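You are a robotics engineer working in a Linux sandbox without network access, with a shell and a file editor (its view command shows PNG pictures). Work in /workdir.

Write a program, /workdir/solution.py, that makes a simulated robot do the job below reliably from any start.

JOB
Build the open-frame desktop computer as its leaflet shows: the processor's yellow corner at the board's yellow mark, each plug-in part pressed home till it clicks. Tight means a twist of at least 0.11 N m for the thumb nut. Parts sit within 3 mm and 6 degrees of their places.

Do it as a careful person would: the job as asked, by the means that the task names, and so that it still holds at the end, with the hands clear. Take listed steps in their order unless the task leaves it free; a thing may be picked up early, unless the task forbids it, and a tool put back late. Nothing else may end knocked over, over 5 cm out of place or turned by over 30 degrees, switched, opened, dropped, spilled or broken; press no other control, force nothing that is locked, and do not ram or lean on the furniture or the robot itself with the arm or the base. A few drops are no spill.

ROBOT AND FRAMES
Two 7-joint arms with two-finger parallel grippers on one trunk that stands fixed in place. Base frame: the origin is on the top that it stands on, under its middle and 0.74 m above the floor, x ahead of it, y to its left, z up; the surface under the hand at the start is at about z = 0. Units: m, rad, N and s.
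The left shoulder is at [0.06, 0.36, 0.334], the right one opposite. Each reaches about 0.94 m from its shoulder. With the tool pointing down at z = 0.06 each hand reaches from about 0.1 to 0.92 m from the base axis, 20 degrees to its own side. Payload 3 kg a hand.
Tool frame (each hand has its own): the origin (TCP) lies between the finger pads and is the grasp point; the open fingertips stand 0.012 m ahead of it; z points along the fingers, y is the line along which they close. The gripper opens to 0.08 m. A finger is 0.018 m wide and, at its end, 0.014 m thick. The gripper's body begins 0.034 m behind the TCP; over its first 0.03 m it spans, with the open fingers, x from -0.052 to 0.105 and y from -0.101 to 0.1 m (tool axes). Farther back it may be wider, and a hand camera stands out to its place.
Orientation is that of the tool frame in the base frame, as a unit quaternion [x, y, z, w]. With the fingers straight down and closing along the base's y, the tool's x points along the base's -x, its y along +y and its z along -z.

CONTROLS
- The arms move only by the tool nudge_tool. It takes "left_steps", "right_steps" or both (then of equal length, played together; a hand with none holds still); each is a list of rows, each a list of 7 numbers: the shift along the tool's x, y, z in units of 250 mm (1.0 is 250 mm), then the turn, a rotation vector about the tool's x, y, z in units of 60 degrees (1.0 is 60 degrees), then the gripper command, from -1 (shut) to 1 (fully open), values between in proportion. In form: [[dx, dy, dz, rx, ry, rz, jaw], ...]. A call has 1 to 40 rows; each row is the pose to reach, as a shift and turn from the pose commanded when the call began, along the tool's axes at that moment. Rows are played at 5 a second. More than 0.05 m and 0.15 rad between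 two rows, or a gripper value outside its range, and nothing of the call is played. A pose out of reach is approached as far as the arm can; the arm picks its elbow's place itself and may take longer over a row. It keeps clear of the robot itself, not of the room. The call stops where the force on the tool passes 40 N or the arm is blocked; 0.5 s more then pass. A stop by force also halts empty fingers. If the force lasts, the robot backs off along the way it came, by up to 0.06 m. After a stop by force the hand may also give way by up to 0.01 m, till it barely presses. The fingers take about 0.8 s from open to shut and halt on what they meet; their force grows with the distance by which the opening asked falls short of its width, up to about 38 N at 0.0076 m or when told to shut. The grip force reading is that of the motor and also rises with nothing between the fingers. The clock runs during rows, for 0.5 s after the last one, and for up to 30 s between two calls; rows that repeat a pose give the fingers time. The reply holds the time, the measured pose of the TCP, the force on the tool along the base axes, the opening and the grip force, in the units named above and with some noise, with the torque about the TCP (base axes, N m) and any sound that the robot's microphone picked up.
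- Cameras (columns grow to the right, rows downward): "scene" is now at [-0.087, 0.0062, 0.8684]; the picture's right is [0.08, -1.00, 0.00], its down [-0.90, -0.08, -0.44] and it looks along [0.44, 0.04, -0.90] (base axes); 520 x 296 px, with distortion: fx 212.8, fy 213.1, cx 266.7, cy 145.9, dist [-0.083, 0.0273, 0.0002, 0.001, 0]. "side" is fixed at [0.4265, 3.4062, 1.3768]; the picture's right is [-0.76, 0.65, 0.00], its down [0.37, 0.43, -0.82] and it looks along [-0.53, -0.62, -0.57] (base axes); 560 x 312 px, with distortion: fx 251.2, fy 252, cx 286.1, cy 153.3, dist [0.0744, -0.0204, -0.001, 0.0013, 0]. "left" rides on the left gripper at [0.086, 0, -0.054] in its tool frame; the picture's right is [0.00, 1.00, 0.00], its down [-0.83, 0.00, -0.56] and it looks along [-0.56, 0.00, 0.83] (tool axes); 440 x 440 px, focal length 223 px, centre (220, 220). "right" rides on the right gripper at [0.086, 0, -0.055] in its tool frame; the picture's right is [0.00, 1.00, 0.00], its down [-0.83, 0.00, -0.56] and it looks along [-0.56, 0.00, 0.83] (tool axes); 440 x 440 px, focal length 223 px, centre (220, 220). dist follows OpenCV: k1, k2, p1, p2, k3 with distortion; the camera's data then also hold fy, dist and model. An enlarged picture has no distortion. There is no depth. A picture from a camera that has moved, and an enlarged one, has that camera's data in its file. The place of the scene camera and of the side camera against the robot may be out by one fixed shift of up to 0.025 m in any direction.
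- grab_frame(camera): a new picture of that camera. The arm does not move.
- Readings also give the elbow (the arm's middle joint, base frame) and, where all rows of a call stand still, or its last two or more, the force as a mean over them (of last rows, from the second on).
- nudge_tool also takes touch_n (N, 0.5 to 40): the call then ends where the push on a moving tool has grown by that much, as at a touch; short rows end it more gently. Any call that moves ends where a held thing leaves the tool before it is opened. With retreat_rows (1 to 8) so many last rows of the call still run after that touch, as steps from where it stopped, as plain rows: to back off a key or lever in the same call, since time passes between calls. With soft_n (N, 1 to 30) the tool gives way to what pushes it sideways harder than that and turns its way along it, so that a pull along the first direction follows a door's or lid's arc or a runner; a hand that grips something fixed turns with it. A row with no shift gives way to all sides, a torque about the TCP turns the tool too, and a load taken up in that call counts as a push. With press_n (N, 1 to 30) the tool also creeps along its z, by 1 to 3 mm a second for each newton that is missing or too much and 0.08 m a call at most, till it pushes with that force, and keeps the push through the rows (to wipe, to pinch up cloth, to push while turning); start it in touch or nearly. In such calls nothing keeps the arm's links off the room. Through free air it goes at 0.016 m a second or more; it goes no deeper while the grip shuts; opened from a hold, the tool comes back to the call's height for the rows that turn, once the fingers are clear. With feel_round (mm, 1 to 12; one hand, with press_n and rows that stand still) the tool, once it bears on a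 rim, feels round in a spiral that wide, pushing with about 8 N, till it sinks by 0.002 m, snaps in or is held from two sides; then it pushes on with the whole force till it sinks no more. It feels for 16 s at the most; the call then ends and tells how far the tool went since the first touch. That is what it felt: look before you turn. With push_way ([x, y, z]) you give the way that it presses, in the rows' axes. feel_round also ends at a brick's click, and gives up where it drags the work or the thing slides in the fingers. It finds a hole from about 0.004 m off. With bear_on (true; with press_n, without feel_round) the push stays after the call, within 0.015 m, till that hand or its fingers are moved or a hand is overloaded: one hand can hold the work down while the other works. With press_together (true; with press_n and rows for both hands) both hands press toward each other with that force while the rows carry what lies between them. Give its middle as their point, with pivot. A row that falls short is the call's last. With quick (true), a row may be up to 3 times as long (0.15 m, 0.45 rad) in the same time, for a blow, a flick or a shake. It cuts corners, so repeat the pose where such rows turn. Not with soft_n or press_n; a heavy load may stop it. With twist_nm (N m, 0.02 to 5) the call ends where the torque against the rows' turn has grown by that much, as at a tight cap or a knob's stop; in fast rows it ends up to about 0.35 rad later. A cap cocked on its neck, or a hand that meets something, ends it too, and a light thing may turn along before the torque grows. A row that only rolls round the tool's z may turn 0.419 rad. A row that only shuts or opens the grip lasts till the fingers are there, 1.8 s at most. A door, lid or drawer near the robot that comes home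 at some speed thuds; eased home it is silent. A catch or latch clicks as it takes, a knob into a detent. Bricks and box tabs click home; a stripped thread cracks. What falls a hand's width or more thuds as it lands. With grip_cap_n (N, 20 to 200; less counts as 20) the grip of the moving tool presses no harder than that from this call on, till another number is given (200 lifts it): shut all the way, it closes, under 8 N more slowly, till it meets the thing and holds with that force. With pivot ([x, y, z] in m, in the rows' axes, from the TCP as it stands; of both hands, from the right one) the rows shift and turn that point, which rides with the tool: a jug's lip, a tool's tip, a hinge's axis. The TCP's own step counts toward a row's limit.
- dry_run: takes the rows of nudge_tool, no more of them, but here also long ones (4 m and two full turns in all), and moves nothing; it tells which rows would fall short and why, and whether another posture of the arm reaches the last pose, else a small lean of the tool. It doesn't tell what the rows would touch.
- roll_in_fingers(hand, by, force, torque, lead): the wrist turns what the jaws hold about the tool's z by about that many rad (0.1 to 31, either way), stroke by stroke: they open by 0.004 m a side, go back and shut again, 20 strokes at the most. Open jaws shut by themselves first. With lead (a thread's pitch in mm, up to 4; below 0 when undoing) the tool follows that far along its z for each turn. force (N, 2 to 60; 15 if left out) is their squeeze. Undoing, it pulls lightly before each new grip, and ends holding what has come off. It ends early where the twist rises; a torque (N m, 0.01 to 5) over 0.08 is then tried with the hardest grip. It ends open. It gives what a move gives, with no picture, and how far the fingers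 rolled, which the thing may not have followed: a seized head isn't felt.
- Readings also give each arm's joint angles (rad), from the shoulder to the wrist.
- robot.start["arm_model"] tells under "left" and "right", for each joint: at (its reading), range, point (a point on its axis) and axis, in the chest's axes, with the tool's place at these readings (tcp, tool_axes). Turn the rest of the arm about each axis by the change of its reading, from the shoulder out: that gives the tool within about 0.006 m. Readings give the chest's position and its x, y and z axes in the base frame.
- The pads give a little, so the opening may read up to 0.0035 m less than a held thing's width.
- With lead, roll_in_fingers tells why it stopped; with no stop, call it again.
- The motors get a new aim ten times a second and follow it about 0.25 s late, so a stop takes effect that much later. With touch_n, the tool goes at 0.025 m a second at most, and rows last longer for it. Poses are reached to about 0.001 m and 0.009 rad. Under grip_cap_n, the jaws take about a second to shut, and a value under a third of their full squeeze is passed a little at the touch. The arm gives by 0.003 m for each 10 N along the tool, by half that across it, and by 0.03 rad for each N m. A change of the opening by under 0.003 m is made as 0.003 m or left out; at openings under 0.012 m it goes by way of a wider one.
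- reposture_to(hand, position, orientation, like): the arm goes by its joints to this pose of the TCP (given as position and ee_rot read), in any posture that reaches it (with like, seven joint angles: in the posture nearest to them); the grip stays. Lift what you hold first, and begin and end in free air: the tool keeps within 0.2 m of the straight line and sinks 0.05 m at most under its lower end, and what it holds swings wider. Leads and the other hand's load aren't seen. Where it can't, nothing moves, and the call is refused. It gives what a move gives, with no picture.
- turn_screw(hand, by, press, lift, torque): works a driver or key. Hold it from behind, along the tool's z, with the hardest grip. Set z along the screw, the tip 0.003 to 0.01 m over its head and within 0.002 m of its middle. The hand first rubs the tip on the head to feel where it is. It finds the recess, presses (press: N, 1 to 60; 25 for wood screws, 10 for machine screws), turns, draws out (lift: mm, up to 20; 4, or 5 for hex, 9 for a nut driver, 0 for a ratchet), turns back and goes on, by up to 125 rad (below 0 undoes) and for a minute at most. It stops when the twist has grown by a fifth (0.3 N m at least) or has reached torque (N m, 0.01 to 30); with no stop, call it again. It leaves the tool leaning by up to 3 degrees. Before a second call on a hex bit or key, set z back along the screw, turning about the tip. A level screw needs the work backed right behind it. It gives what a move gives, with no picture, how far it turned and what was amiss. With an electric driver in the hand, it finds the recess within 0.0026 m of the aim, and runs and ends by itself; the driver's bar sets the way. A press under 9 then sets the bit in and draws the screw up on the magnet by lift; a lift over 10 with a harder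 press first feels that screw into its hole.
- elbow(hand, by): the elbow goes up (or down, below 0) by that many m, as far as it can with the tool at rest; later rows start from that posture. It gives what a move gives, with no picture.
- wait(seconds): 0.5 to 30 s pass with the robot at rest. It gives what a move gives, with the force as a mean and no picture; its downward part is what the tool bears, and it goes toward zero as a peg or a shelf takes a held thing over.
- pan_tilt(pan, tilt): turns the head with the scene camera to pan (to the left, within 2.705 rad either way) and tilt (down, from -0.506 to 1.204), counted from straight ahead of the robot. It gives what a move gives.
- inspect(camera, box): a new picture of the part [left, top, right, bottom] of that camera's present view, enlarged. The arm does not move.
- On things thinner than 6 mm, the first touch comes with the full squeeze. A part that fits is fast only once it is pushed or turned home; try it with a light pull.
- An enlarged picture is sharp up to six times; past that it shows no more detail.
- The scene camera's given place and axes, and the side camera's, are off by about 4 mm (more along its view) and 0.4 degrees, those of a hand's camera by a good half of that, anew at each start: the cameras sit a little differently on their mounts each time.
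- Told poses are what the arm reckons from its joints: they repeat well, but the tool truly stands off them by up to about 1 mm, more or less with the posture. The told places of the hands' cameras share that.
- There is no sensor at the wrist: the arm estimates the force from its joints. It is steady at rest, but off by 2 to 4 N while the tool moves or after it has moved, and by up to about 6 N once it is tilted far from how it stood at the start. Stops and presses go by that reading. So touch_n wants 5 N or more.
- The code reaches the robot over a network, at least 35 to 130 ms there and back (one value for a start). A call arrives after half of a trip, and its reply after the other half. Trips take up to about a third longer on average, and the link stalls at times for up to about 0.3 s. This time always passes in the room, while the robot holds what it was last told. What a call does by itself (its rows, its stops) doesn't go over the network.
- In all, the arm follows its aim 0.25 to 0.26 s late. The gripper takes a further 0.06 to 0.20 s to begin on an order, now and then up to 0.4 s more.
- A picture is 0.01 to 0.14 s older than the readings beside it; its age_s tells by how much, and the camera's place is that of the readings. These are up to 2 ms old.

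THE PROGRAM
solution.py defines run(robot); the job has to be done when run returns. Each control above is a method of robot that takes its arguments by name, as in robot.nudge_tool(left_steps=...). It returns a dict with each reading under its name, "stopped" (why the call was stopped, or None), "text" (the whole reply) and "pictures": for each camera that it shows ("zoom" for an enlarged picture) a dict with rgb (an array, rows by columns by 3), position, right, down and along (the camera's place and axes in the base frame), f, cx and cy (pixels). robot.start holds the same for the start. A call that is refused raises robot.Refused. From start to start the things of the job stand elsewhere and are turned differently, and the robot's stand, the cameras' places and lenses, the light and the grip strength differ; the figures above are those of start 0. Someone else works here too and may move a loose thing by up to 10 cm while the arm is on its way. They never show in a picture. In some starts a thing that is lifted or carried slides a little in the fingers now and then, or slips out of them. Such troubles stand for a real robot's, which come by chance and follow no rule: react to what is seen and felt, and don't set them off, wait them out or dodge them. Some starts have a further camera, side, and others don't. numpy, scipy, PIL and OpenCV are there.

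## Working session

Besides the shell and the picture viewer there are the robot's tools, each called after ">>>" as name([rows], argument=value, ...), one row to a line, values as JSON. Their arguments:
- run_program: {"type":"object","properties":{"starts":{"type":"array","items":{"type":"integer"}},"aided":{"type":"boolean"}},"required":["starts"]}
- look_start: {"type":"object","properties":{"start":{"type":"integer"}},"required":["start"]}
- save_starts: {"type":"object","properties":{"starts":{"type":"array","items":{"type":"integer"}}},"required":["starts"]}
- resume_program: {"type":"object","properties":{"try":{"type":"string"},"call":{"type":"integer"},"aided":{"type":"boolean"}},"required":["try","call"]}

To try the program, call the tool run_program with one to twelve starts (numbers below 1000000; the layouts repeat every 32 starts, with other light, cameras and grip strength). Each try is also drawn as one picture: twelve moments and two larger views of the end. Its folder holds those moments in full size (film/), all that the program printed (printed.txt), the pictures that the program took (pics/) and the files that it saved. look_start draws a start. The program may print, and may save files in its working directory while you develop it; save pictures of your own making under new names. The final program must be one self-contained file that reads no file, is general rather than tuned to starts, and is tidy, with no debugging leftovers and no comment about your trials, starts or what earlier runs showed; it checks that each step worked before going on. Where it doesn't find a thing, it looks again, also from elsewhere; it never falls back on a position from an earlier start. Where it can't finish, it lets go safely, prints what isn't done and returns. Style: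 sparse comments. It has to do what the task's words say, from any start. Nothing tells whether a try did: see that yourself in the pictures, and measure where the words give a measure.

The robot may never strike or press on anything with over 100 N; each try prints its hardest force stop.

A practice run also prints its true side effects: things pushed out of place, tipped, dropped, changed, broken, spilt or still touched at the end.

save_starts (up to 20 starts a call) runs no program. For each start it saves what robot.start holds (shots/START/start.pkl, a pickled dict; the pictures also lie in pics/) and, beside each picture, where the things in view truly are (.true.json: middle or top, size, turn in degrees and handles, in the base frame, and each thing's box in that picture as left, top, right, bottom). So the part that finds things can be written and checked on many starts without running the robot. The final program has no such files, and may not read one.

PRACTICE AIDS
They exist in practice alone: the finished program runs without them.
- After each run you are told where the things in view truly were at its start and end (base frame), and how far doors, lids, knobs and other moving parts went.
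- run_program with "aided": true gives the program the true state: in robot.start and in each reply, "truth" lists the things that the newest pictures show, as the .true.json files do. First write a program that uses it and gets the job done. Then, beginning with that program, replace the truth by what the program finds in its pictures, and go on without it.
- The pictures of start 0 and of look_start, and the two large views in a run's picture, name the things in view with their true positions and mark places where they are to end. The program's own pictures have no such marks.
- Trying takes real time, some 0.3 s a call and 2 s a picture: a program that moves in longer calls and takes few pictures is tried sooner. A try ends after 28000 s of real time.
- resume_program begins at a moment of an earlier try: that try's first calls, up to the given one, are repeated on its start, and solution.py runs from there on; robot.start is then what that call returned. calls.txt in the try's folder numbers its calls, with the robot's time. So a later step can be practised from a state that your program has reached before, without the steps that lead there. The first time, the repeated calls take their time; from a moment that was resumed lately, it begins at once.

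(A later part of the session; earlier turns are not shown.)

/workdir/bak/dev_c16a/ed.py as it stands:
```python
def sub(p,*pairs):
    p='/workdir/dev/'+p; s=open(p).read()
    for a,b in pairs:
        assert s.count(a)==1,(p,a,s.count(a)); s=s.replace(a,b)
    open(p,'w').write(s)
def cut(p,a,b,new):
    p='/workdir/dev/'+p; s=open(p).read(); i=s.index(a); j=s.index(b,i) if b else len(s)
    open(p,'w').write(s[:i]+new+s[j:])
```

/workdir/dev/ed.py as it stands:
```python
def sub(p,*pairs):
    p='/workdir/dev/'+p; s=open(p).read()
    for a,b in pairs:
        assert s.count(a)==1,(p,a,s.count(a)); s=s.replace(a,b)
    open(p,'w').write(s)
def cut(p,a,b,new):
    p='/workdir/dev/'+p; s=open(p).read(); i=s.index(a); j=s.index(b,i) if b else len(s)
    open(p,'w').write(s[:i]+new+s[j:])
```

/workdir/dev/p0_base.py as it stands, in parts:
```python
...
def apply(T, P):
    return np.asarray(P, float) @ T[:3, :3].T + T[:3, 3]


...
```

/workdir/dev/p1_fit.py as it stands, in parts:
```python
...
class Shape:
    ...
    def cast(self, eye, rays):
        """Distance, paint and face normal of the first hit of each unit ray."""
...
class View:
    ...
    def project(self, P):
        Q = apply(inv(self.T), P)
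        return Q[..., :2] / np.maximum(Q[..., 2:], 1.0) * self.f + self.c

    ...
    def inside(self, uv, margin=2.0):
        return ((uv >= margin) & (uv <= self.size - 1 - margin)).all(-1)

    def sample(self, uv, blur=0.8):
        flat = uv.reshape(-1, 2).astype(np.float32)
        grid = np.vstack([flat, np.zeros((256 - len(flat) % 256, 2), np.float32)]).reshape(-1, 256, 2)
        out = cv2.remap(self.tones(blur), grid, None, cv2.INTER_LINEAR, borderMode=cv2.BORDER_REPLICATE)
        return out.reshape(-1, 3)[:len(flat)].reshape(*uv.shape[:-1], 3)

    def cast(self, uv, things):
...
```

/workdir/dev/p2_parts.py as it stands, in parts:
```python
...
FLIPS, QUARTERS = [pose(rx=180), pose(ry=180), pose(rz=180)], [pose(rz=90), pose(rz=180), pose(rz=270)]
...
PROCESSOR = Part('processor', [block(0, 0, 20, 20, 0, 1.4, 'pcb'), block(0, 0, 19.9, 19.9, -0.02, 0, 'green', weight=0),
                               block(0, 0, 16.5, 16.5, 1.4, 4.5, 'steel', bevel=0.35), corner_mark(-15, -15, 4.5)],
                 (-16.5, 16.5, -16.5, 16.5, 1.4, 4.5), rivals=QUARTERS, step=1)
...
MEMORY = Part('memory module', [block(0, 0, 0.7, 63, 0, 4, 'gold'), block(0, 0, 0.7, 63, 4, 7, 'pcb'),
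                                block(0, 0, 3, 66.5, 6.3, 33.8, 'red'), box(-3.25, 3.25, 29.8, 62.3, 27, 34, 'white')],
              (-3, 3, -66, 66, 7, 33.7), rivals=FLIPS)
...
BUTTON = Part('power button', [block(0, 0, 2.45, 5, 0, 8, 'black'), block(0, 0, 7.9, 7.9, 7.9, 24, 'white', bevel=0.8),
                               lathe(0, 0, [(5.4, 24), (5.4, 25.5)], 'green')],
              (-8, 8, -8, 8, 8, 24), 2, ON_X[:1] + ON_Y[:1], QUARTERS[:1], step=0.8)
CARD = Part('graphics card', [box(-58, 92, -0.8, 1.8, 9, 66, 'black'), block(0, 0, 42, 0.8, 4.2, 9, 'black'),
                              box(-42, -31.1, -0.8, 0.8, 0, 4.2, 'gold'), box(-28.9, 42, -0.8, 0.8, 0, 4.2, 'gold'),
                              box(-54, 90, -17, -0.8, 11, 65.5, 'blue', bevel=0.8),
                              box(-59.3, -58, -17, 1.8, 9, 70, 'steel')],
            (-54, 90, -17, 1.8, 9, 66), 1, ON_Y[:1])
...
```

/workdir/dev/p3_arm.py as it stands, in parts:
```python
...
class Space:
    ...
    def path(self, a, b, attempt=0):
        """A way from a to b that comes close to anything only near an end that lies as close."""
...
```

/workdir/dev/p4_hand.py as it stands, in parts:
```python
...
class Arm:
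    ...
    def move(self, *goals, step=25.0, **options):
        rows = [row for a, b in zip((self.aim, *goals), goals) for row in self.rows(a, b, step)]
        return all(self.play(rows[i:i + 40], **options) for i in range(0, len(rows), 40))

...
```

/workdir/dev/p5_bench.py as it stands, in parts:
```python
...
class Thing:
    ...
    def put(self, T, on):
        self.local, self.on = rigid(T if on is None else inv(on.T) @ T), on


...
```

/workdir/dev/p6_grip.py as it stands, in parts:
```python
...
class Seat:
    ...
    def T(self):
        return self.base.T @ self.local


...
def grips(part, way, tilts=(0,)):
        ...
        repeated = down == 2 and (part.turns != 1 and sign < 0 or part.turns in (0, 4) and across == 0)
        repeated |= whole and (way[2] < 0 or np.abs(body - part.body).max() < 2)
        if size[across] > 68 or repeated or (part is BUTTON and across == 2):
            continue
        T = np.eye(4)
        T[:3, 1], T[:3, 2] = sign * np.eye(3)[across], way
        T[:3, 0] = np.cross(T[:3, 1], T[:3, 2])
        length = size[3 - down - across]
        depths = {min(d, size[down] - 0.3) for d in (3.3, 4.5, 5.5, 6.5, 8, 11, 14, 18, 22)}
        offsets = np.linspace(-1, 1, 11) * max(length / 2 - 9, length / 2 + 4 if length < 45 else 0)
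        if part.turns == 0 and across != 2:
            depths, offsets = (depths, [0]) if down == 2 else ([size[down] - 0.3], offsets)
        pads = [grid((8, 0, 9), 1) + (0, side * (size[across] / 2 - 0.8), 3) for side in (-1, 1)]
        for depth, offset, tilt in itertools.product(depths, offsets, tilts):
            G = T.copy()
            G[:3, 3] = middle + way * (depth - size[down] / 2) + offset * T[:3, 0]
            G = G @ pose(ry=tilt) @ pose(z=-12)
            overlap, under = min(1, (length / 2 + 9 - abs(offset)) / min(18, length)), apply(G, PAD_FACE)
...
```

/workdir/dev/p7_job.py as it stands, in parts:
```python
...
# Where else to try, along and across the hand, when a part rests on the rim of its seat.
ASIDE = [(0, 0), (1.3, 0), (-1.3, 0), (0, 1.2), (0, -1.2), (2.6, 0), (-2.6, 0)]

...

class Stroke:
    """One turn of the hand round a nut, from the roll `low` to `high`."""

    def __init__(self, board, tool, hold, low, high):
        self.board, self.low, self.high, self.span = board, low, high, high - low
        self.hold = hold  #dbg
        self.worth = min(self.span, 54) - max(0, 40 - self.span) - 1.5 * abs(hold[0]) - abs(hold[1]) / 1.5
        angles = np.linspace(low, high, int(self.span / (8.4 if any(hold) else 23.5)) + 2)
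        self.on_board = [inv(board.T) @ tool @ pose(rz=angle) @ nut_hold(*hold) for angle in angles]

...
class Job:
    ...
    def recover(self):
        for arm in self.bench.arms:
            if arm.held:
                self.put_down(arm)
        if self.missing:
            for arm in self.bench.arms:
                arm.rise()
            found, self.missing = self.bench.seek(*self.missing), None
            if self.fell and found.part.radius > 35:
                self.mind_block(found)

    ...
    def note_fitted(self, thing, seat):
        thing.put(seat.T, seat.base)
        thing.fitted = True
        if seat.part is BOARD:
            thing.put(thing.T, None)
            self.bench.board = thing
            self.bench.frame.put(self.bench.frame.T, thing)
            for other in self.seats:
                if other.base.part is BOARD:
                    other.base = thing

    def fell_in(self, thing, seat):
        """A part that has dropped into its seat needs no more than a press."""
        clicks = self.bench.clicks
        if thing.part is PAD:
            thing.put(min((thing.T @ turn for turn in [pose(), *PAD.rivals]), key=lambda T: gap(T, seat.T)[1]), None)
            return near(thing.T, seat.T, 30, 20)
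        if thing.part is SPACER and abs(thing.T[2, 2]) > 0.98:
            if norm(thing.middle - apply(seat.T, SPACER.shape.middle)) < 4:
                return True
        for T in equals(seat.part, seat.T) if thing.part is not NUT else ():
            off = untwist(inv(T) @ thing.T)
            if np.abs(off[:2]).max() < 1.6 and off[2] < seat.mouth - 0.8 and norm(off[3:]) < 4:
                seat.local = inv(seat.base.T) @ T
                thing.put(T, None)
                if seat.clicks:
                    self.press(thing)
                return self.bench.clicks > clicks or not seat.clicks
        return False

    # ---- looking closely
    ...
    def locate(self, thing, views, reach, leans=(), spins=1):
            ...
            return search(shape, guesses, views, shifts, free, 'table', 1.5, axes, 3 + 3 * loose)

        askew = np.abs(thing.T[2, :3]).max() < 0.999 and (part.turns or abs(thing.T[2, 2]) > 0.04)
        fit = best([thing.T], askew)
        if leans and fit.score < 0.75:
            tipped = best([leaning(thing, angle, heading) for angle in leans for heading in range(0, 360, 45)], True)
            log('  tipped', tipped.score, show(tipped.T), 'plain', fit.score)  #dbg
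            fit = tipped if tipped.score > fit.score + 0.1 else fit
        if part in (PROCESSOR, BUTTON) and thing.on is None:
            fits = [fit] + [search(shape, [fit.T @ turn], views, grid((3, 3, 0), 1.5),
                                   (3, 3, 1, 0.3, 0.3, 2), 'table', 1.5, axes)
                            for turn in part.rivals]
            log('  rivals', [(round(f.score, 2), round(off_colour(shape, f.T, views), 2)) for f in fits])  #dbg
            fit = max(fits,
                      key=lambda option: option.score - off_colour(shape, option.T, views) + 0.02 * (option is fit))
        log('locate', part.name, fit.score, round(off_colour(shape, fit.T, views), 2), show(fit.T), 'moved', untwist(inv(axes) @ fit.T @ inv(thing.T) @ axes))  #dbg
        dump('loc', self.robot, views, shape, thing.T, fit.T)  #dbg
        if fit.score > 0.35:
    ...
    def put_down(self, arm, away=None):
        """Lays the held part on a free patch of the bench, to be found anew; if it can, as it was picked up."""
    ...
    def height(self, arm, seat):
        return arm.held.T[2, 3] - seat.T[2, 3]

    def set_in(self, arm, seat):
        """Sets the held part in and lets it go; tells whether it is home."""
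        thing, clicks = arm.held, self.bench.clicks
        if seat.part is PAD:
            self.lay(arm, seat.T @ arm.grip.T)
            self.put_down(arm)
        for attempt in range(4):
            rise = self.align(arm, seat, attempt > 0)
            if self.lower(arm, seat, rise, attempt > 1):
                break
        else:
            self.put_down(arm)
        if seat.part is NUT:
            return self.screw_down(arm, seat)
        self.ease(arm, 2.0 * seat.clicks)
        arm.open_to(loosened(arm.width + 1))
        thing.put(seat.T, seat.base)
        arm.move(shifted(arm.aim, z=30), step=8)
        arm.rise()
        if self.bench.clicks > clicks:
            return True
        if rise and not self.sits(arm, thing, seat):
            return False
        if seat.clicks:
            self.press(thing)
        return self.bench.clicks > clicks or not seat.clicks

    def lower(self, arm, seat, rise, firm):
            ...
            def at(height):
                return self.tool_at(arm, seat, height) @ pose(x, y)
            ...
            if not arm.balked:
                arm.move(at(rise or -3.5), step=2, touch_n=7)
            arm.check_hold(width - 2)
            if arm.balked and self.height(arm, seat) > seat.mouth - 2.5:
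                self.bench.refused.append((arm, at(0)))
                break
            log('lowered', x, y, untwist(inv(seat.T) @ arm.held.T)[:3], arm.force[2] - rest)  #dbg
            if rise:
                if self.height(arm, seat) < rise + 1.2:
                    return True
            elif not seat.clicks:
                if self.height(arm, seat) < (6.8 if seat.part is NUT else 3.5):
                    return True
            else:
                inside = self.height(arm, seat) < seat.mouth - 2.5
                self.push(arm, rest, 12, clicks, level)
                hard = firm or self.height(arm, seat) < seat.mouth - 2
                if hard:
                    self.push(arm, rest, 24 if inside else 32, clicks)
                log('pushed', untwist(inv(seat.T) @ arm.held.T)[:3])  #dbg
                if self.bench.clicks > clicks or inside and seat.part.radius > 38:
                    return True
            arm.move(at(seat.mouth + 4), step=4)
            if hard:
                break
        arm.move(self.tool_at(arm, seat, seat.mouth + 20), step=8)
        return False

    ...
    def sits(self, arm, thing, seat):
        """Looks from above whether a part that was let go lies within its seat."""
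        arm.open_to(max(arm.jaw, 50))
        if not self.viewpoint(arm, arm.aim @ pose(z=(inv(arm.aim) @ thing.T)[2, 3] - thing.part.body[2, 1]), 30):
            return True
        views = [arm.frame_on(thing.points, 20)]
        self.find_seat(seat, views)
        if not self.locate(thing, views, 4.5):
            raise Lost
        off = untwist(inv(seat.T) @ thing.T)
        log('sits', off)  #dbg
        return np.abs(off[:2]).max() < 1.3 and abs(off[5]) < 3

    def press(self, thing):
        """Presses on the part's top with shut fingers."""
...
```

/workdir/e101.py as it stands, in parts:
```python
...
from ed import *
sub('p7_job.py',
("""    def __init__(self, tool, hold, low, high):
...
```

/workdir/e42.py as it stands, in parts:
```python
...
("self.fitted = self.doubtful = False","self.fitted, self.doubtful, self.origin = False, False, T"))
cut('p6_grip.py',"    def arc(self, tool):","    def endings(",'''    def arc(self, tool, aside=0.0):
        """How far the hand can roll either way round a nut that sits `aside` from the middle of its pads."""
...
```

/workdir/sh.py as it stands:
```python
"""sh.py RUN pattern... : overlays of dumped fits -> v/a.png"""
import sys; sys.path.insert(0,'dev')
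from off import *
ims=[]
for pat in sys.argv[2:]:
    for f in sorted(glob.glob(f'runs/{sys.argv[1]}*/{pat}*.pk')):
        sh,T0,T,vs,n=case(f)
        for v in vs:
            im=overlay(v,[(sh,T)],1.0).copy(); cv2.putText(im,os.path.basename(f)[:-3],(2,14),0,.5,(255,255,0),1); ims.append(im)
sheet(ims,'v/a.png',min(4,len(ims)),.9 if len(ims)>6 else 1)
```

```bash
cd /workdir; grep -A200 '== checkpoint 1 ' runs/046_start76/log.txt | grep -v '^    option' | cut -c1-170 | head -100
```

```text
== checkpoint 1 call 1975 t 3362.5 real 2822
plan graphics card 8.24 right grip 68.4,-0.2,37.5,-90.0,0.0,-180.0 depth 14 open 73.0 345.4,-471.5,16.8,180.0,0.0,179.8 18.0,-7.6,70.0,180.0,0.0,180.0
locate graphics card 0.76 0.1 270.8,-434.9,17.6,89.8,0.4,0.2 moved -6.2,-1.0,0.6,-0.2,0.4,0.4
locate graphics card 0.73 0.1 270.9,-434.7,17.4,89.8,-0.0,-0.0 moved 0.0,0.2,0.0,-0.1,-0.5,-0.2
room 6.0
width 56.6 for 57.0 N 38.2 -0.2,-0.1,0.2
regard graphics card 0.83 -0.3,0.1,0.6,0.1 0.84 -0.4,0.1,0.7,0.2 
meetings 1.2,1.3,1.4,1.6,1.8,1.8,1.9,1.9,1.9,2.3,2.3,2.4,2.4,2.4,2.5,2.6,2.9,3.0,3.5,3.5,4.1,4.2,4.2,4.3,4.8,6.1,6.5,7.8,8.8,inf
regard graphics card 0.77 -0.0,-0.1,-0.5,-0.1 0.77 0.1,-0.1,-0.7,-0.3 
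locate graphics card 0.72 0.11 469.5,-24.0,332.2,61.8,-3.5,-156.6 moved 1.6,1.0,2.0,-3.2,-2.0,0.5
room 6.0
width 18.7 for 18.8 N 37.8 -0.0,0.2,0.1
regard graphics card 0.66 0.2,0.2,0.7,-0.0 0.68 0.1,0.2,1.2,-0.1 
base 0.35 0.1,0.8,-0.7 224.5,-10.0,29.7,-89.1
regard graphics card 0.53 -0.1,-0.3,0.1,-0.2 0.62 -0.5,-0.1,4.6,0.8 
base 0.4 -0.1,-0.0,0.6 224.3,-10.1,30.3,-89.2
regard graphics card 0.61 0.0,-0.0,-0.1,0.2 0.61 0.1,-0.0,-0.3,0.2 
side look 0.3 427.1,4.5,222.7,180.0,8.0,1.0
  base 0.41 0.3,-0.5,0.0
  part 0.45 0.3,-0.0,-0.5,-0.9
rise 0.0 depth 8.0
#2037 nudge_tool {'touch_n': 7} z 113.2 F -0.4,1.5,-0.8 Mz 0.0 w 18.7 stopped in row 4 (left hand): TOUCH (on line)
lowered 0 0 0.3,-0.0,10.5 0.0
push 113.2 0.0 0.04
push 113.1 4.4 0.03
push 113.0 7.4 0.03
push 113.0 11.8 0.03
push 112.8 14.3 0.01
pushed 1.0,0.3,9.9
#2044 nudge_tool {'touch_n': 7} z 113.0 F -1.1,2.1,-1.5 Mz -0.04 w 18.7 stopped in row 3 (left hand): TOUCH (on line)
lowered 1.3 0 -0.8,-0.1,10.3 -0.3
push 113.0 -0.3 0.08
push 112.9 4.1 0.06
push 112.9 7.0 0.06
push 112.9 11.4 0.04
push 112.8 14.0 -0.06
pushed -0.1,0.2,9.9
#2051 nudge_tool {'touch_n': 7} z 112.7 F -1.1,2.1,-2.1 Mz -0.02 w 18.7 stopped in row 3 (left hand): TOUCH (on line)
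lowered -1.3 0 1.4,-0.2,10.0 2.3
push 112.7 2.3 0.0
push 112.6 6.8 -0.02
push 112.6 9.8 -0.02
push 112.4 15.1 0.0
pushed 2.4,0.1,9.6
#2057 nudge_tool {'touch_n': 7} z 113.0 F 0.1,1.8,-1.2 Mz 0.02 w 18.7 stopped in row 3 (left hand): TOUCH (on line)
lowered 0 1.2 -0.1,1.0,10.3 0.7
push 113.0 0.7 -0.16
push 112.7 5.5 -0.24
push 112.7 9.2 -0.23
push 112.6 14.7 -0.21
pushed 0.4,1.2,9.8
#2063 nudge_tool {'touch_n': 7} z 104.1 F -0.2,2.1,-3.5 Mz -0.03 w 18.7 stopped in row 8 (left hand): TOUCH (on line)
lowered 0 -1.2 -0.1,-1.8,1.4 -0.2
push 104.1 -0.2 0.18
push 103.9 4.7 0.11
push 103.8 7.7 0.12
push 103.8 13.7 0.13
push 103.8 13.7 0
push 103.7 15.4 0
push 103.6 18.1 0
push 103.5 23.9 0
push 103.5 27.0 0
pushed 1.3,-2.1,0.6
push 107.6 1.2 0
push 106.7 0.3 0
push 104.4 0.6 0
pressed -6.29 0
push 107.2 -0.3 0
push 106.5 0.4 0
pressed -4.19 0
plan graphics card 4.09 right grip 18.0,-7.6,71.5,180.0,0.0,0.0 depth 6.5 open 34.8 145.8,-18.3,104.2,-179.9,0.0,-89.2 None
  tipped 0.28 149.6,-6.0,33.6,-2.2,3.8,-89.1 plain 0.28
locate graphics card 0.28 0.41 152.2,-8.2,31.5,0.1,0.1,-89.1 moved -1.0,-8.1,-1.2,0.1,-0.0,0.0
locate graphics card 0.29 0.4 152.2,-12.1,31.6,0.1,0.1,-89.1 moved -0.9,-12.0,-1.1,0.1,-0.0,0.1
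LOST graphics card 153.2,-0.2,32.7,0.1,0.0,-89.2
leads graphics card 5.6,98.0,-22.9,9.4,90.0 5.1,92.2,-20.5,9.4,90.0 4.6,91.8,-20.5,9.4,90.0 3.2,95.2,-14.3,21.0,0.9 3.0,94.9,-16.6,9.4,90.0 2.3,92.3,-26.0,9.4,90.0
FOUND graphics card 0.71 130.9,-6.4,19.0,91.5,0.1,-88.1 96.7,-23.9,10.4
pinches 17.0,14.6,18.9,8.5,8.8
excess inf 5 rough 9.16
plan graphics card 9.16 left grip 98.4,9.3,28.5,89.0,-4.1,-8.2 depth 9.96 open 80.0 105.5,-105.7,27.4,-180.0,8.4,-92.0 None
  tipped 0.67 128.7,-4.9,31.9,104.0,0.4,-87.7 plain 0.47
locate graphics card 0.67 0.33 128.7,-4.9,31.9,104.0,0.4,-87.7 moved 0.6,1.5,5.6,0.7,-12.5,0.3
locate graphics card 0.65 0.25 129.2,-5.6,33.2,103.7,-0.2,-87.9 moved 0.3,-0.8,1.7,-0.6,0.3,-0.1
room 0.25
width 0.0 for 57.26 N 29.7 0.1,-0.0,0.0
LOST graphics card 129.2,-5.6,33.2,103.7,-0.2,-87.9
leads graphics card 7.4,91.2,-11.7,9.4,90.0 6.7,91.1,-14.0,9.4,90.0 3.7,84.8,0.0,9.4,90.0 2.0,91.9,-13.6,9.4,90.0 0.7,123.5,35.1,88.7,90.0 0.6,92.8,-11.5,9.4,90.0
FOUND graphics card 0.79 116.8,17.4,28.7,98.1,-3.2,-63.9 94.1,-12.7,17.2
pinches 16.9
excess inf 5 rough 17.41
plan graphics card 17.41 right grip 100.0,6.4,40.7,-6.7,-70.5,91.7 depth 15.3 open 29.95 123.7,-90.4,34.8,178.3,-11.4,-155.1 None
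  tipped 0.67 116.1,18.8,29.2,98.6,-3.4,-63.7 plain 0.67
locate graphics card 0.67 0.35 116.2,18.8,29.0,98.1,-3.3,-63.7 moved -0.5,1.4,0.3,-0.1,-0.1,0.2
locate graphics card 0.61 0.42 116.5,18.3,28.6,96.6,-2.4,-63.4 moved 0.0,-0.6,0.3,0.1,1.8,0.2
room 0.59
#2192 nudge_tool {'touch_n': 7} z 44.5 F -2.7,-1.9,-0.3 Mz -0.03 w 29.8 stopped in row 9 (right hand): TOUCH (on line)
MISSED 0.7,0.3,-10.2,-0.1,-0.1,0.0
pinches 19.6,23.8
excess inf 5 rough 21.11
plan graphics card 21.11 right grip 96.7,10.9,65.1,81.7,-32.3,2.9 depth 9.78 open 19.02 100.6,-97.4,35.9,-180.0,-0.9,-95.8 None
```

```bash
cd /workdir; for d in runs/04[56]_start*; do echo "== ${d#runs/} $(grep -A400 '== checkpoint 1 ' $d/log.txt | grep -E '^(lowered|pushed|pressed|rise|  part|  base)' | sed 's/^lowered/L/; s/^pushed/P/; s/^  part/sp/; s/^  base/sb/; s/rise 0.0 depth/d/' | head -22 | paste -s -d'|')"; done | cut -c1-420
```

```text
== 045_start64 sb 0.51 2.5,0.3,-0.9|sp 0.64 2.5,0.0,-0.8,-1.4|d 22.0|L 0 0 -0.2,0.6,2.3 0.5|P 0.1,0.5,1.3
== 045_start65 sb 0.45 3.6,2.7,-0.7|sp 0.56 4.8,0.0,-5.1,-0.9|sb 0.49 2.8,0.1,-0.0|sp 0.57 -3.4,-0.0,-3.2,-0.1|d 26.0|L 0 0 -0.1,0.9,2.0 -0.5|P -0.3,0.6,0.9
== 045_start67 sb 0.47 1.3,-1.3,-0.5|sp 0.66 0.2,-0.0,-1.2,0.7|d 23.5|L 0 0 0.5,0.3,2.3 0.6|P 0.0,0.3,1.2
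== 045_start69 sb 0.53 1.3,1.3,0.5|sp 0.74 -0.3,0.0,0.9,0.3|d 19.5|L 0 0 -0.7,0.0,1.6 -0.3|P -0.2,-0.0,0.7
== 045_start71 sb 0.62 -0.2,-3.8,-0.6|sp 0.54 0.1,-0.0,-0.7,-0.3|d 22.0|L 0 0 0.0,-0.4,2.5 0.4|P -0.4,-0.7,1.3
== 045_start73 sb 0.44 0.0,0.6,0.3|sp 0.57 -0.5,-0.0,-1.6,-0.8|d 31.0|L 0 0 0.1,0.6,1.9 -2.4|P 0.1,0.6,1.9
== 045_start75 sb 0.49 -0.7,1.3,0.3|sp 0.77 0.4,0.0,-0.5,0.2|d 23.5|L 0 0 -0.7,0.1,2.8 -1.5|P 0.0,0.3,1.4
== 045_start77 sb 0.33 2.9,1.8,-1.1|sp 0.62 4.4,0.0,-2.9,-0.1|sb 0.32 5.3,-2.3,1.3|sp 0.54 -3.0,0.0,-4.7,-1.4|d 26.0|L 0 0 -0.5,-1.2,-0.9 1.9|P -0.6,-1.7,-2.4
== 046_start103 sb 0.62 0.8,0.5,-0.2|sp 0.57 -1.2,-0.0,-0.7,1.1|d 23.0|L 0 0 0.4,-0.3,2.8 0.4|P 0.2,-0.2,1.5
== 046_start66 sb 0.56 0.2,1.0,1.1|sp 0.68 -0.2,-0.0,0.4,0.4|d 22.5|L 0 0 -0.2,-0.6,1.9 1.0|P -0.1,-0.3,0.8
== 046_start68 sb 0.55 -1.4,0.0,-0.4|sp 0.73 0.7,0.0,-0.4,0.1|d 22.5|L 0 0 -0.4,0.1,2.0 -0.1|P 0.0,-0.2,0.5
== 046_start70 sb 0.43 2.0,0.9,-0.9|sp 0.6 -0.4,-0.0,-1.1,0.8|d 23.0|L 0 0 0.3,0.4,1.6 1.4|P 0.2,-0.1,0.6
== 046_start74 sb 0.47 0.3,1.5,0.2|sp 0.58 1.4,-0.0,-0.8,-0.4|d 23.5|L 0 0 -0.3,0.4,1.9 -0.8|P -0.1,0.5,0.8
== 046_start76 sb 0.41 0.3,-0.5,0.0|sp 0.45 0.3,-0.0,-0.5,-0.9|d 8.0|L 0 0 0.3,-0.0,10.5 0.0|P 1.0,0.3,9.9|L 1.3 0 -0.8,-0.1,10.3 -0.3|P -0.1,0.2,9.9|L -1.3 0 1.4,-0.2,10.0 2.3|P 2.4,0.1,9.6|L 0 1.2 -0.1,1.0,10.3 0.7|P 0.4,1.2,9.8|L 0 -1.2 -0.1,-1.8,1.4 -0.2|P 1.3,-2.1,0.6|pressed -6.29 0|pressed -4.19 0
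== 046_start78 sb 0.52 1.3,1.7,-0.5|sp 0.73 0.7,0.0,0.8,-1.4|d 21.0|L 0 0 -0.7,-0.1,1.9 -2.2|P -0.4,-0.3,0.8
== 046_start79 
```

```bash
cd /workdir; ls runs/046_start76 | grep -E '^20[0-4]' | tr '\n' ' '; for d in runs/04[56]_start*; do echo -n "$(grep -A400 '== checkpoint 1 ' $d/log.txt | grep -E '^width .* for 18.8' | head -1 | cut -d' ' -f2,6) ; "; done; python3 sh.py 046_start76 '201[0-9]_held' '202[0-9]_held' '202[0-9]_base' '203[0-9]_side'
```

```text
2007_loc.pk 200_base.pk 2017_held.pk 2021_base.pk 2023_held.pk 2027_base.pk 2029_held.pk 202_stud.pk 2034_side.pk 2034_sideb.pk 204_held.pk 19.0 39.2 ; 19.2 38.8 ; 19.2 29.0 ; 19.0 25.9 ; 19.2 39.9 ; 19.2 32.8 ; 19.2 34.9 ; 19.0 33.2 ; 19.1 31.3 ; 19.1 35.2 ; 18.9 43.0 ; 19.2 32.6 ; 19.2 39.5 ; 18.7 37.8 ; 20.5 32.4 ;  ; 
```

View /workdir/v/a.png

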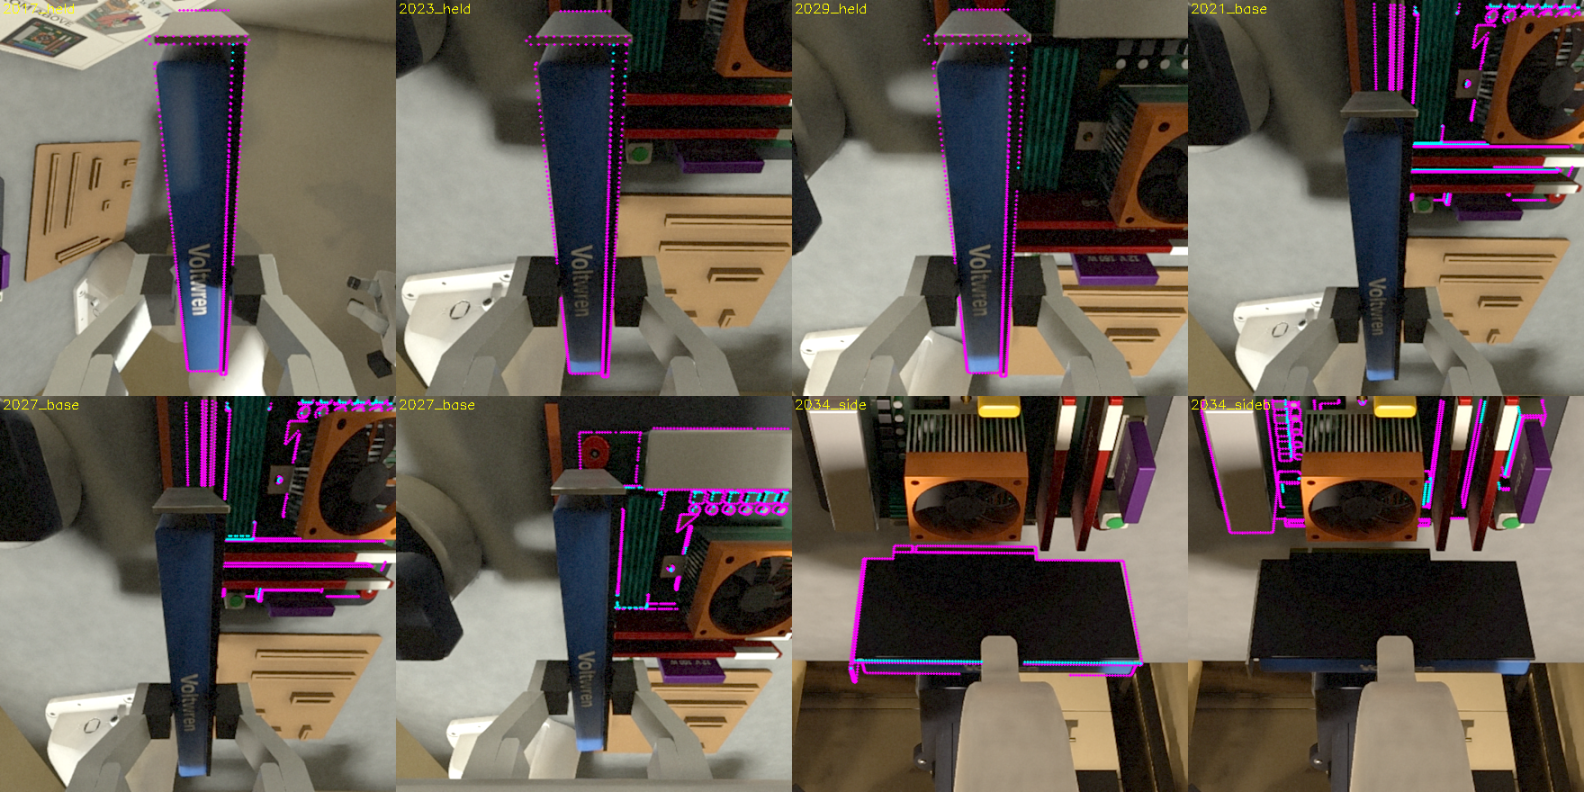

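```bash
cd /workdir; cp -r dev bak/dev_c17a; grep -n 'rivals' dev/p2_find.py dev/p2_stray.py | cut -c1-170; cat > e.py <<'E'
import sys; sys.path.insert(0,'dev')
from ed import *
sub('p7_job.py',
("ASIDE = [(0, 0), (1.3, 0), (-1.3, 0), (0, 1.2), (0, -1.2), (2.6, 0), (-2.6, 0)]",
 "ASIDE = [(0, 0), (1.3, 0), (-1.3, 0), (0, 1.2), (0, -1.2), (2.6, 0), (-2.6, 0), (0, 2.4), (0, -2.4)]"),
("class Stroke:\n", '''def by_mark(T, views):
    """The processor's pose T, turned by quarters so that its mark lies in the corner that shows yellow."""
    def yellowness(S):
        tones = []
        for view in views:
            uv = view.project(apply(S, [(-12.5, -12.5, 4.5), (-9, -12.5, 4.5), (-12.5, -9, 4.5), (-10.5, -10.5, 4.5)]))
            _, _, normal, which = view.cast(uv, [(PROCESSOR.shape, T)] + view.others)
            tones += list(view.sample(uv)[view.inside(uv) & (which == 0) & (normal @ T[:3, 2] > 0.9), 2])
        return np.median(tones or [0.7]) + 0.15 * (S is T)
    return max([T] + [T @ turn for turn in QUARTERS], key=yellowness)


class Stroke:
'''),
("""        if part in (PROCESSOR, BUTTON) and thing.on is None:
""", """        if part is PROCESSOR and not isinstance(thing.on, Arm):
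            fit.T = by_mark(fit.T, views)
        if part is BUTTON and thing.on is None:
"""),
("""            self.put_down(arm)
        thing.put(fit.T, arm)

    def depth""", """            self.put_down(arm)
        thing.put(by_mark(fit.T, views) if thing.part is PROCESSOR else fit.T, arm)

    def depth"""),
("        if rise and not self.sits(arm, thing, seat):", "        if (rise or seat.part is PROCESSOR) and not self.sits(arm, thing, seat):"),
("""            self.press(thing)
        return self.bench.clicks > clicks or not seat.clicks

    def lower""", """            thing.put(seat.T, seat.base)
            self.press(thing)
        return self.bench.clicks > clicks or not seat.clicks

    def lower"""),
("                if self.height(arm, seat) < rise + 1.2:", "                if self.height(arm, seat) < max(rise + 1.2, seat.mouth - 0.8):"),
("""                if self.bench.clicks > clicks or inside and seat.part.radius > 38:
                    return True
            arm.move(at(seat.mouth + 4), step=4)
            if hard:
""", """                maybe_beside = y and seat.part in (MEMORY, CARD)
                if self.bench.clicks > clicks or inside and seat.part.radius > 38 and not maybe_beside:
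                    return True
                hard = hard and not maybe_beside
            arm.move(at(seat.mouth + 4), step=4)
            if hard:
"""),
("        return np.abs(off[:2]).max() < 1.3 and abs(off[5]) < 3", "        return np.abs(off[:2]).max() < (4 if seat.clicks else 1.3) and abs(off[5]) < 3"),
)
sub('p6_grip.py',
("        depths = {min(d, size[down] - 0.3) for d in (3.3, 4.5, 5.5, 6.5, 8, 11, 14, 18, 22)}\n",
 "        least = 14 if part is CARD and way[2] < 0 else 0  # held by its rounded edge alone, the card may roll\n"
 "        depths = {min(d, size[down] - 0.3) for d in (3.3, 4.5, 5.5, 6.5, 8, 11, 14, 18, 22) if d >= least}\n"))
E
python3 e.py; sed -n '/def take/,/def make_room/p' dev/p7_job.py; cat dev/p2_stray.py
```

```text
dev/p2_stray.py:145:        for T in [guess] + [guess @ turn for turn in part.rivals if (guess @ turn)[2, :3] @ guess[2, :3] > 0.7]:
    def take(self, thing, seat):
        self.at_hand = thing
        for attempt in range(9):
            plan = self.plan(thing, seat, attempt)
            if plan.arm is None:
                break
            arm, grip = plan.arm, plan.grip
            log('plan', thing.part.name, plan.cost, arm.side, 'grip', show(grip.T), 'depth', grip.depth, 'open', plan.opening, show(plan.tool), plan.second and show(plan.second.T))  #dbg
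            thing.put(plan.tool @ inv(grip.T), thing.on)
            if self.grasp(arm, thing, grip, plan.opening):
                arm.move(shifted(arm.aim, z=30), touch_n=25)
                arm.rise()
                if grip.rough:
                    self.moves += 1
                    self.put_down(arm)
                self.regard(arm)
                return arm if plan.second is None else self.hand_over(arm, seat)
        if seat is self.seats[0] and not thing.doubtful:
            self.make_room(thing)
        raise Trouble(f'no grip on the {thing.part.name}')

    def make_room(self, thing):
# ---------------------------------------------------------------- finding a part that may lie any way up

class Relief:
    """The heights of the known things, on a grid over the bench."""
    GRAIN = 2.0

    def __init__(self, things, bounds):
        self.origin = bounds[0]
        x, y = np.meshgrid(*(np.arange(a, b, self.GRAIN) for a, b in bounds.T), indexing='ij')
        self.points = np.stack([x, y, 0 * x], -1)
        for shape, T in things:
            corners = apply(T, shape.points)[:, :2]
            under = ((self.points[..., :2] > corners.min(0)) & (self.points[..., :2] < corners.max(0))).all(-1)
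            eye = np.r_[corners.mean(0), 1e5]
            rays = unit(self.points[under] * (1, 1, 0) - eye)
            far = shape.cast(apply(inv(T), eye), rays @ T[:3, :3])[0]
            self.points[under, 2] = np.maximum(self.points[under, 2], eye[2] + rays[:, 2] * far)
        self.heights = cv2.erode(self.points[..., 2].astype(np.float32), np.ones((3, 3)))

    def gap(self, P):
        """How far each set of points could sink."""
        i, j = np.moveaxis(np.round((P[..., :2] - self.origin) / self.GRAIN).astype(int), -1, 0)
        n, m = self.heights.shape
        return (P[..., 2] - self.heights[i.clip(0, n - 1), j.clip(0, m - 1)]).min(-1)


@functools.lru_cache(None)
def skin(part):
    """Points spread over the part, from its middle, with their paints and their normals scaled by area."""
    half, rows = part.shape.half, []
    counts = np.ceil(2 * half / np.sqrt(half @ np.roll(half, 1) / 28)).astype(int).clip(2)
    for axis, side in itertools.product(range(3), (-1, 1)):
        cuts = [(2 * np.arange(n) + 1 - n) / n * h if k != axis else [0] for k, (n, h) in enumerate(zip(counts, half))]
        way, cell = side * np.eye(3)[axis], np.delete(2 * half / counts, axis).prod()
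        rays = unit(np.array(list(itertools.product(*cuts))) - 1e5 * way)
        far, paint, _ = part.shape.cast(part.shape.middle + 1e5 * way, rays)
        rows += [np.r_[1e5 * way + d * ray, cell * way, p] for d, ray, p in zip(far, rays, paint) if np.isfinite(d)]
    rows = np.array(rows, np.float32)
    return rows[:, :3], rows[:, 3:6], rows[:, 6].astype(int)


class Trace:
    """Where in a view each of a part's paints shows, unexplained by the known things, in patches of its size."""

    def __init__(self, view, part):
        sight, self.view = Sight(view), view
        uv = np.stack(np.meshgrid(*(np.arange(0, n, 2.0) for n in view.size)), -1)
        tones, under = sight.at(uv)
        under = np.where(KNOWN[under], under, PAINTS.index('black'))
        other = np.min([np.where(cv2.dilate(np.uint8(under == p), np.ones((5, 5))), paint_distance(tones, p), 6)
                        for p in np.unique(under)], 0)
        self.far = sight.far[sight.cell(uv)]
        self.maps = np.zeros((len(PAINTS), *under.shape), np.float32)
        for p in np.unique(part.shape.paint[KNOWN[part.shape.paint]]):
            self.maps[p] = np.clip((other - paint_distance(tones, p)) / 4, -1, 1) * min(1.0, 0.4 + norm(TONES[p, 1:]))
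        if FINS in part.shape.paint:
            finned = np.float32(likeness(tones, FINS, under))
            self.maps[FINS] = 0.6 * cv2.morphologyEx(finned, cv2.MORPH_OPEN, np.ones((8, 8)))
        span = 3.5 * np.sqrt(np.sort(part.shape.half)[1:].prod())
        side = int(span * view.f / norm(view.on_level(view.size / 2, 10) - view.T[:3, 3])) | 1
        for shows in self.maps:
            sprawl = cv2.blur(np.maximum(shows, 0), (side, side))
            shows *= np.where(shows > 0, np.clip(1.5 - sprawl / 0.3, 0, 1), 1)

    def cells(self, P):
        """The points' places in the maps, and whether they are in sight."""
        uv = self.view.project(P)
        j, i = np.moveaxis((uv / 2 + 0.5).astype(int).clip(0, np.array(self.far.shape[::-1]) - 1), -1, 0)
        return i, j, self.view.inside(uv) & (norm(P - self.view.T[:3, 3], axis=-1) < self.far[i, j] + 6)


def traces_on(relief, traces, part):
    """The places where the part's paints show most."""
    P = relief.points + (0, 0, 1.5 * part.shape.half.min())
    total, count = np.zeros(P.shape[:2]), 0.7
    for trace in traces:
        i, j, seen = trace.cells(P)
        total, count = total + seen * trace.maps.max(0)[i, j], count + seen
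    size = int(np.sort(part.shape.half)[1] / relief.GRAIN) * 2 + 1
    heat = cv2.GaussianBlur(total / count * (P[..., 2] < 110), (0, 0), size / 3)
    tops = np.argwhere(heat >= cv2.dilate(heat, np.ones((2 * size + 1, 2 * size + 1))))
    return [P[i, j] for i, j in sorted(tops, key=lambda ij: -heat[ij[0], ij[1]])[:6] if heat[i, j] > 0.25 * heat.max()]


def shown(traces, part, R, middles):
    """How well the part's paints show if it is turned by each of R about each of these middles."""
    points, normals, paints = skin(part)
    P, total = points @ R.transpose(0, 2, 1) + middles[:, None], 0.0
    for trace in traces:
        i, j, seen = trace.cells(P)
        area = np.maximum(0, (unit(trace.view.T[:3, 3] - middles)[:, None] @ R)[:, 0] @ normals.T)
        total += (seen * area * trace.maps[paints, i, j]).sum(1)
    return total / (np.abs(normals).sum() / 6 * max(1, len(traces)))


def settle(relief, traces, part, place, reach, count=1500):
    """Lets many poses round the place compete; gives the best for each way up as (score, pose)."""
    traces = [trace for trace in traces if trace.cells(place + (0, 0, 20))[2]][:4]
    rng, lying = np.random.default_rng(0), Rotation.from_matrix([T[:3, :3] for T in ANY_WAY])

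    def judged(turns, spots):
        R = turns.as_matrix().astype(np.float32)
        points = skin(part)[0] @ R.transpose(0, 2, 1) + spots[:, None] * (1, 1, 0)
        middles = spots - np.outer(relief.gap(points), (0, 0, 1))
        unlikely = 0.006 * np.abs(spots[:, 2]) + 0.03 * (1 - np.abs(R[:, 2]).max(1)) ** 0.5
        return shown(traces, part, R, middles) - unlikely, middles

    yaws = Rotation.from_rotvec(np.outer(rng.uniform(0, 7, 3 * count), (0, 0, 1)))
    turns = yaws * lying[rng.integers(6, size=3 * count)]
    turns = Rotation.from_rotvec(rng.normal(size=(3 * count, 3)) * rng.choice((0, 0.3), (3 * count, 1))) * turns
    spots = np.r_[place[:2], 0] + rng.normal(size=(3 * count, 3)) * (reach / 2, reach / 2, 0)
    for spread in 0.2 * 0.72 ** np.arange(8):
        scores, _ = judged(turns, spots)
        ups = (turns.as_matrix()[:, 2] @ lying.as_matrix()[:, 2].T).argmax(1)
        best = np.concatenate([ids[np.argsort(-scores[ids])[:int(100 * spread) + 2]]
                               for ids in map(np.flatnonzero, ups == np.c_[:6])])
        heirs, noise = np.resize(best, count), rng.normal(size=(count, 6)) * spread * (np.c_[:count] >= len(best))
        noise *= rng.random((count, 6)) < 0.6
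        turns = Rotation.from_rotvec(noise[:, :3] * min(2, 35 / part.radius + 0.4)) * turns[heirs]
        spots = spots[heirs] + noise[:, 3:] * (20 + part.radius / 4)
    turns, spots = turns[:len(best)], spots[:len(best)]
    (scores, middles), found = judged(turns, spots), []
    for k in np.argsort(-scores):
        T = pose(*middles[k]) @ twist(np.r_[0, 0, 0, turns[k].as_rotvec(degrees=True)]) @ pose(*-part.shape.middle)
        if all(T[2, :3] @ other[2, :3] < 0.9 for _, other in found):
            found.append((scores[k], T))
    return found


def flattened(relief, part, T):
    """The pose next to T in which the part lies level on what is under it."""
    middle, up = apply(T, part.shape.middle), np.eye(3)[np.abs(T[2, :3]).argmax()] * np.sign(T[2, :3])
    if part.turns == 0 and abs(T[2, 2]) < 0.7:
        up = unit(T[2, :3] * (1, 1, 0))
    turn = Rotation.align_vectors([(0, 0, 1)], [T[:3, :3] @ up])[0].as_rotvec(degrees=True)
    T = pose(*middle) @ twist(np.r_[0, 0, 0, turn]) @ pose(*-middle) @ T
    return shifted(T, z=-relief.gap(apply(T, np.vstack([part.shape.points, part.shape.middle + skin(part)[0]]))))


def pin_down(relief, views, part, place, hints=()):
    """The part's pose from close views of the place, with a score; `hints` are poses that it may well have."""
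    traces, starts, options = [Trace(view, part) for view in views], [], []
    found = settle(relief, traces, part, place, 6 + part.radius / 3)
    for guess in [T for score, T in found[:4] if score > 0.5 * found[0][0]]:
        for T in [guess] + [guess @ turn for turn in part.rivals if (guess @ turn)[2, :3] @ guess[2, :3] > 0.7]:
            level = flattened(relief, part, T)
            starts.append((T, (3, 3, 0), (3, 3, 3, 6, 6, 5), 0))
            if near(level @ pose(*part.shape.middle), T @ pose(*part.shape.middle), 7, 25):
                starts.append((level, (3, 3, 0), (3, 3, 0.4, 0, 0, 5), 0.06))
    starts += [(T, (6, 6, 6), (3, 3, 3, 2, 2, 3), 0.04) for T in hints]
    for T, spans, free, bonus in starts:
        middle, spin = apply(T, part.shape.middle), min(5.0, 130 / part.radius)
        guesses = [turned(T, middle, rz=k * spin) for k in range(-3, 4) if part.turns or abs(T[2, 2]) < 0.9 or k == 0]
        fit = search(part.shape, guesses, views, grid(spans, 1.5), free, 'table', 1.6, pose(*middle))
        paints = shown(traces, part, fit.T[None, :3, :3], apply(fit.T, [part.shape.middle]))[0]
        paints = np.clip(paints, 0.3 if part in DRAB else -1, 1.2)
        options.append((fit.score + bonus + 0.5 * paints - 0.3 * off_colour(part.shape, fit.T, views), fit.T))
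        log('    option', paints, fit.score, options[-1][0], bonus, show(fit.T))  #dbg
    return max(options, key=lambda option: option[0], default=(0, None))
```

```bash
cd /workdir; grep -A400 '== checkpoint 4 ' runs/046_start79/log.txt | grep -v '^    option' | cut -c1-170 | sed -n '18,90p'
```

```text
(no output)
```

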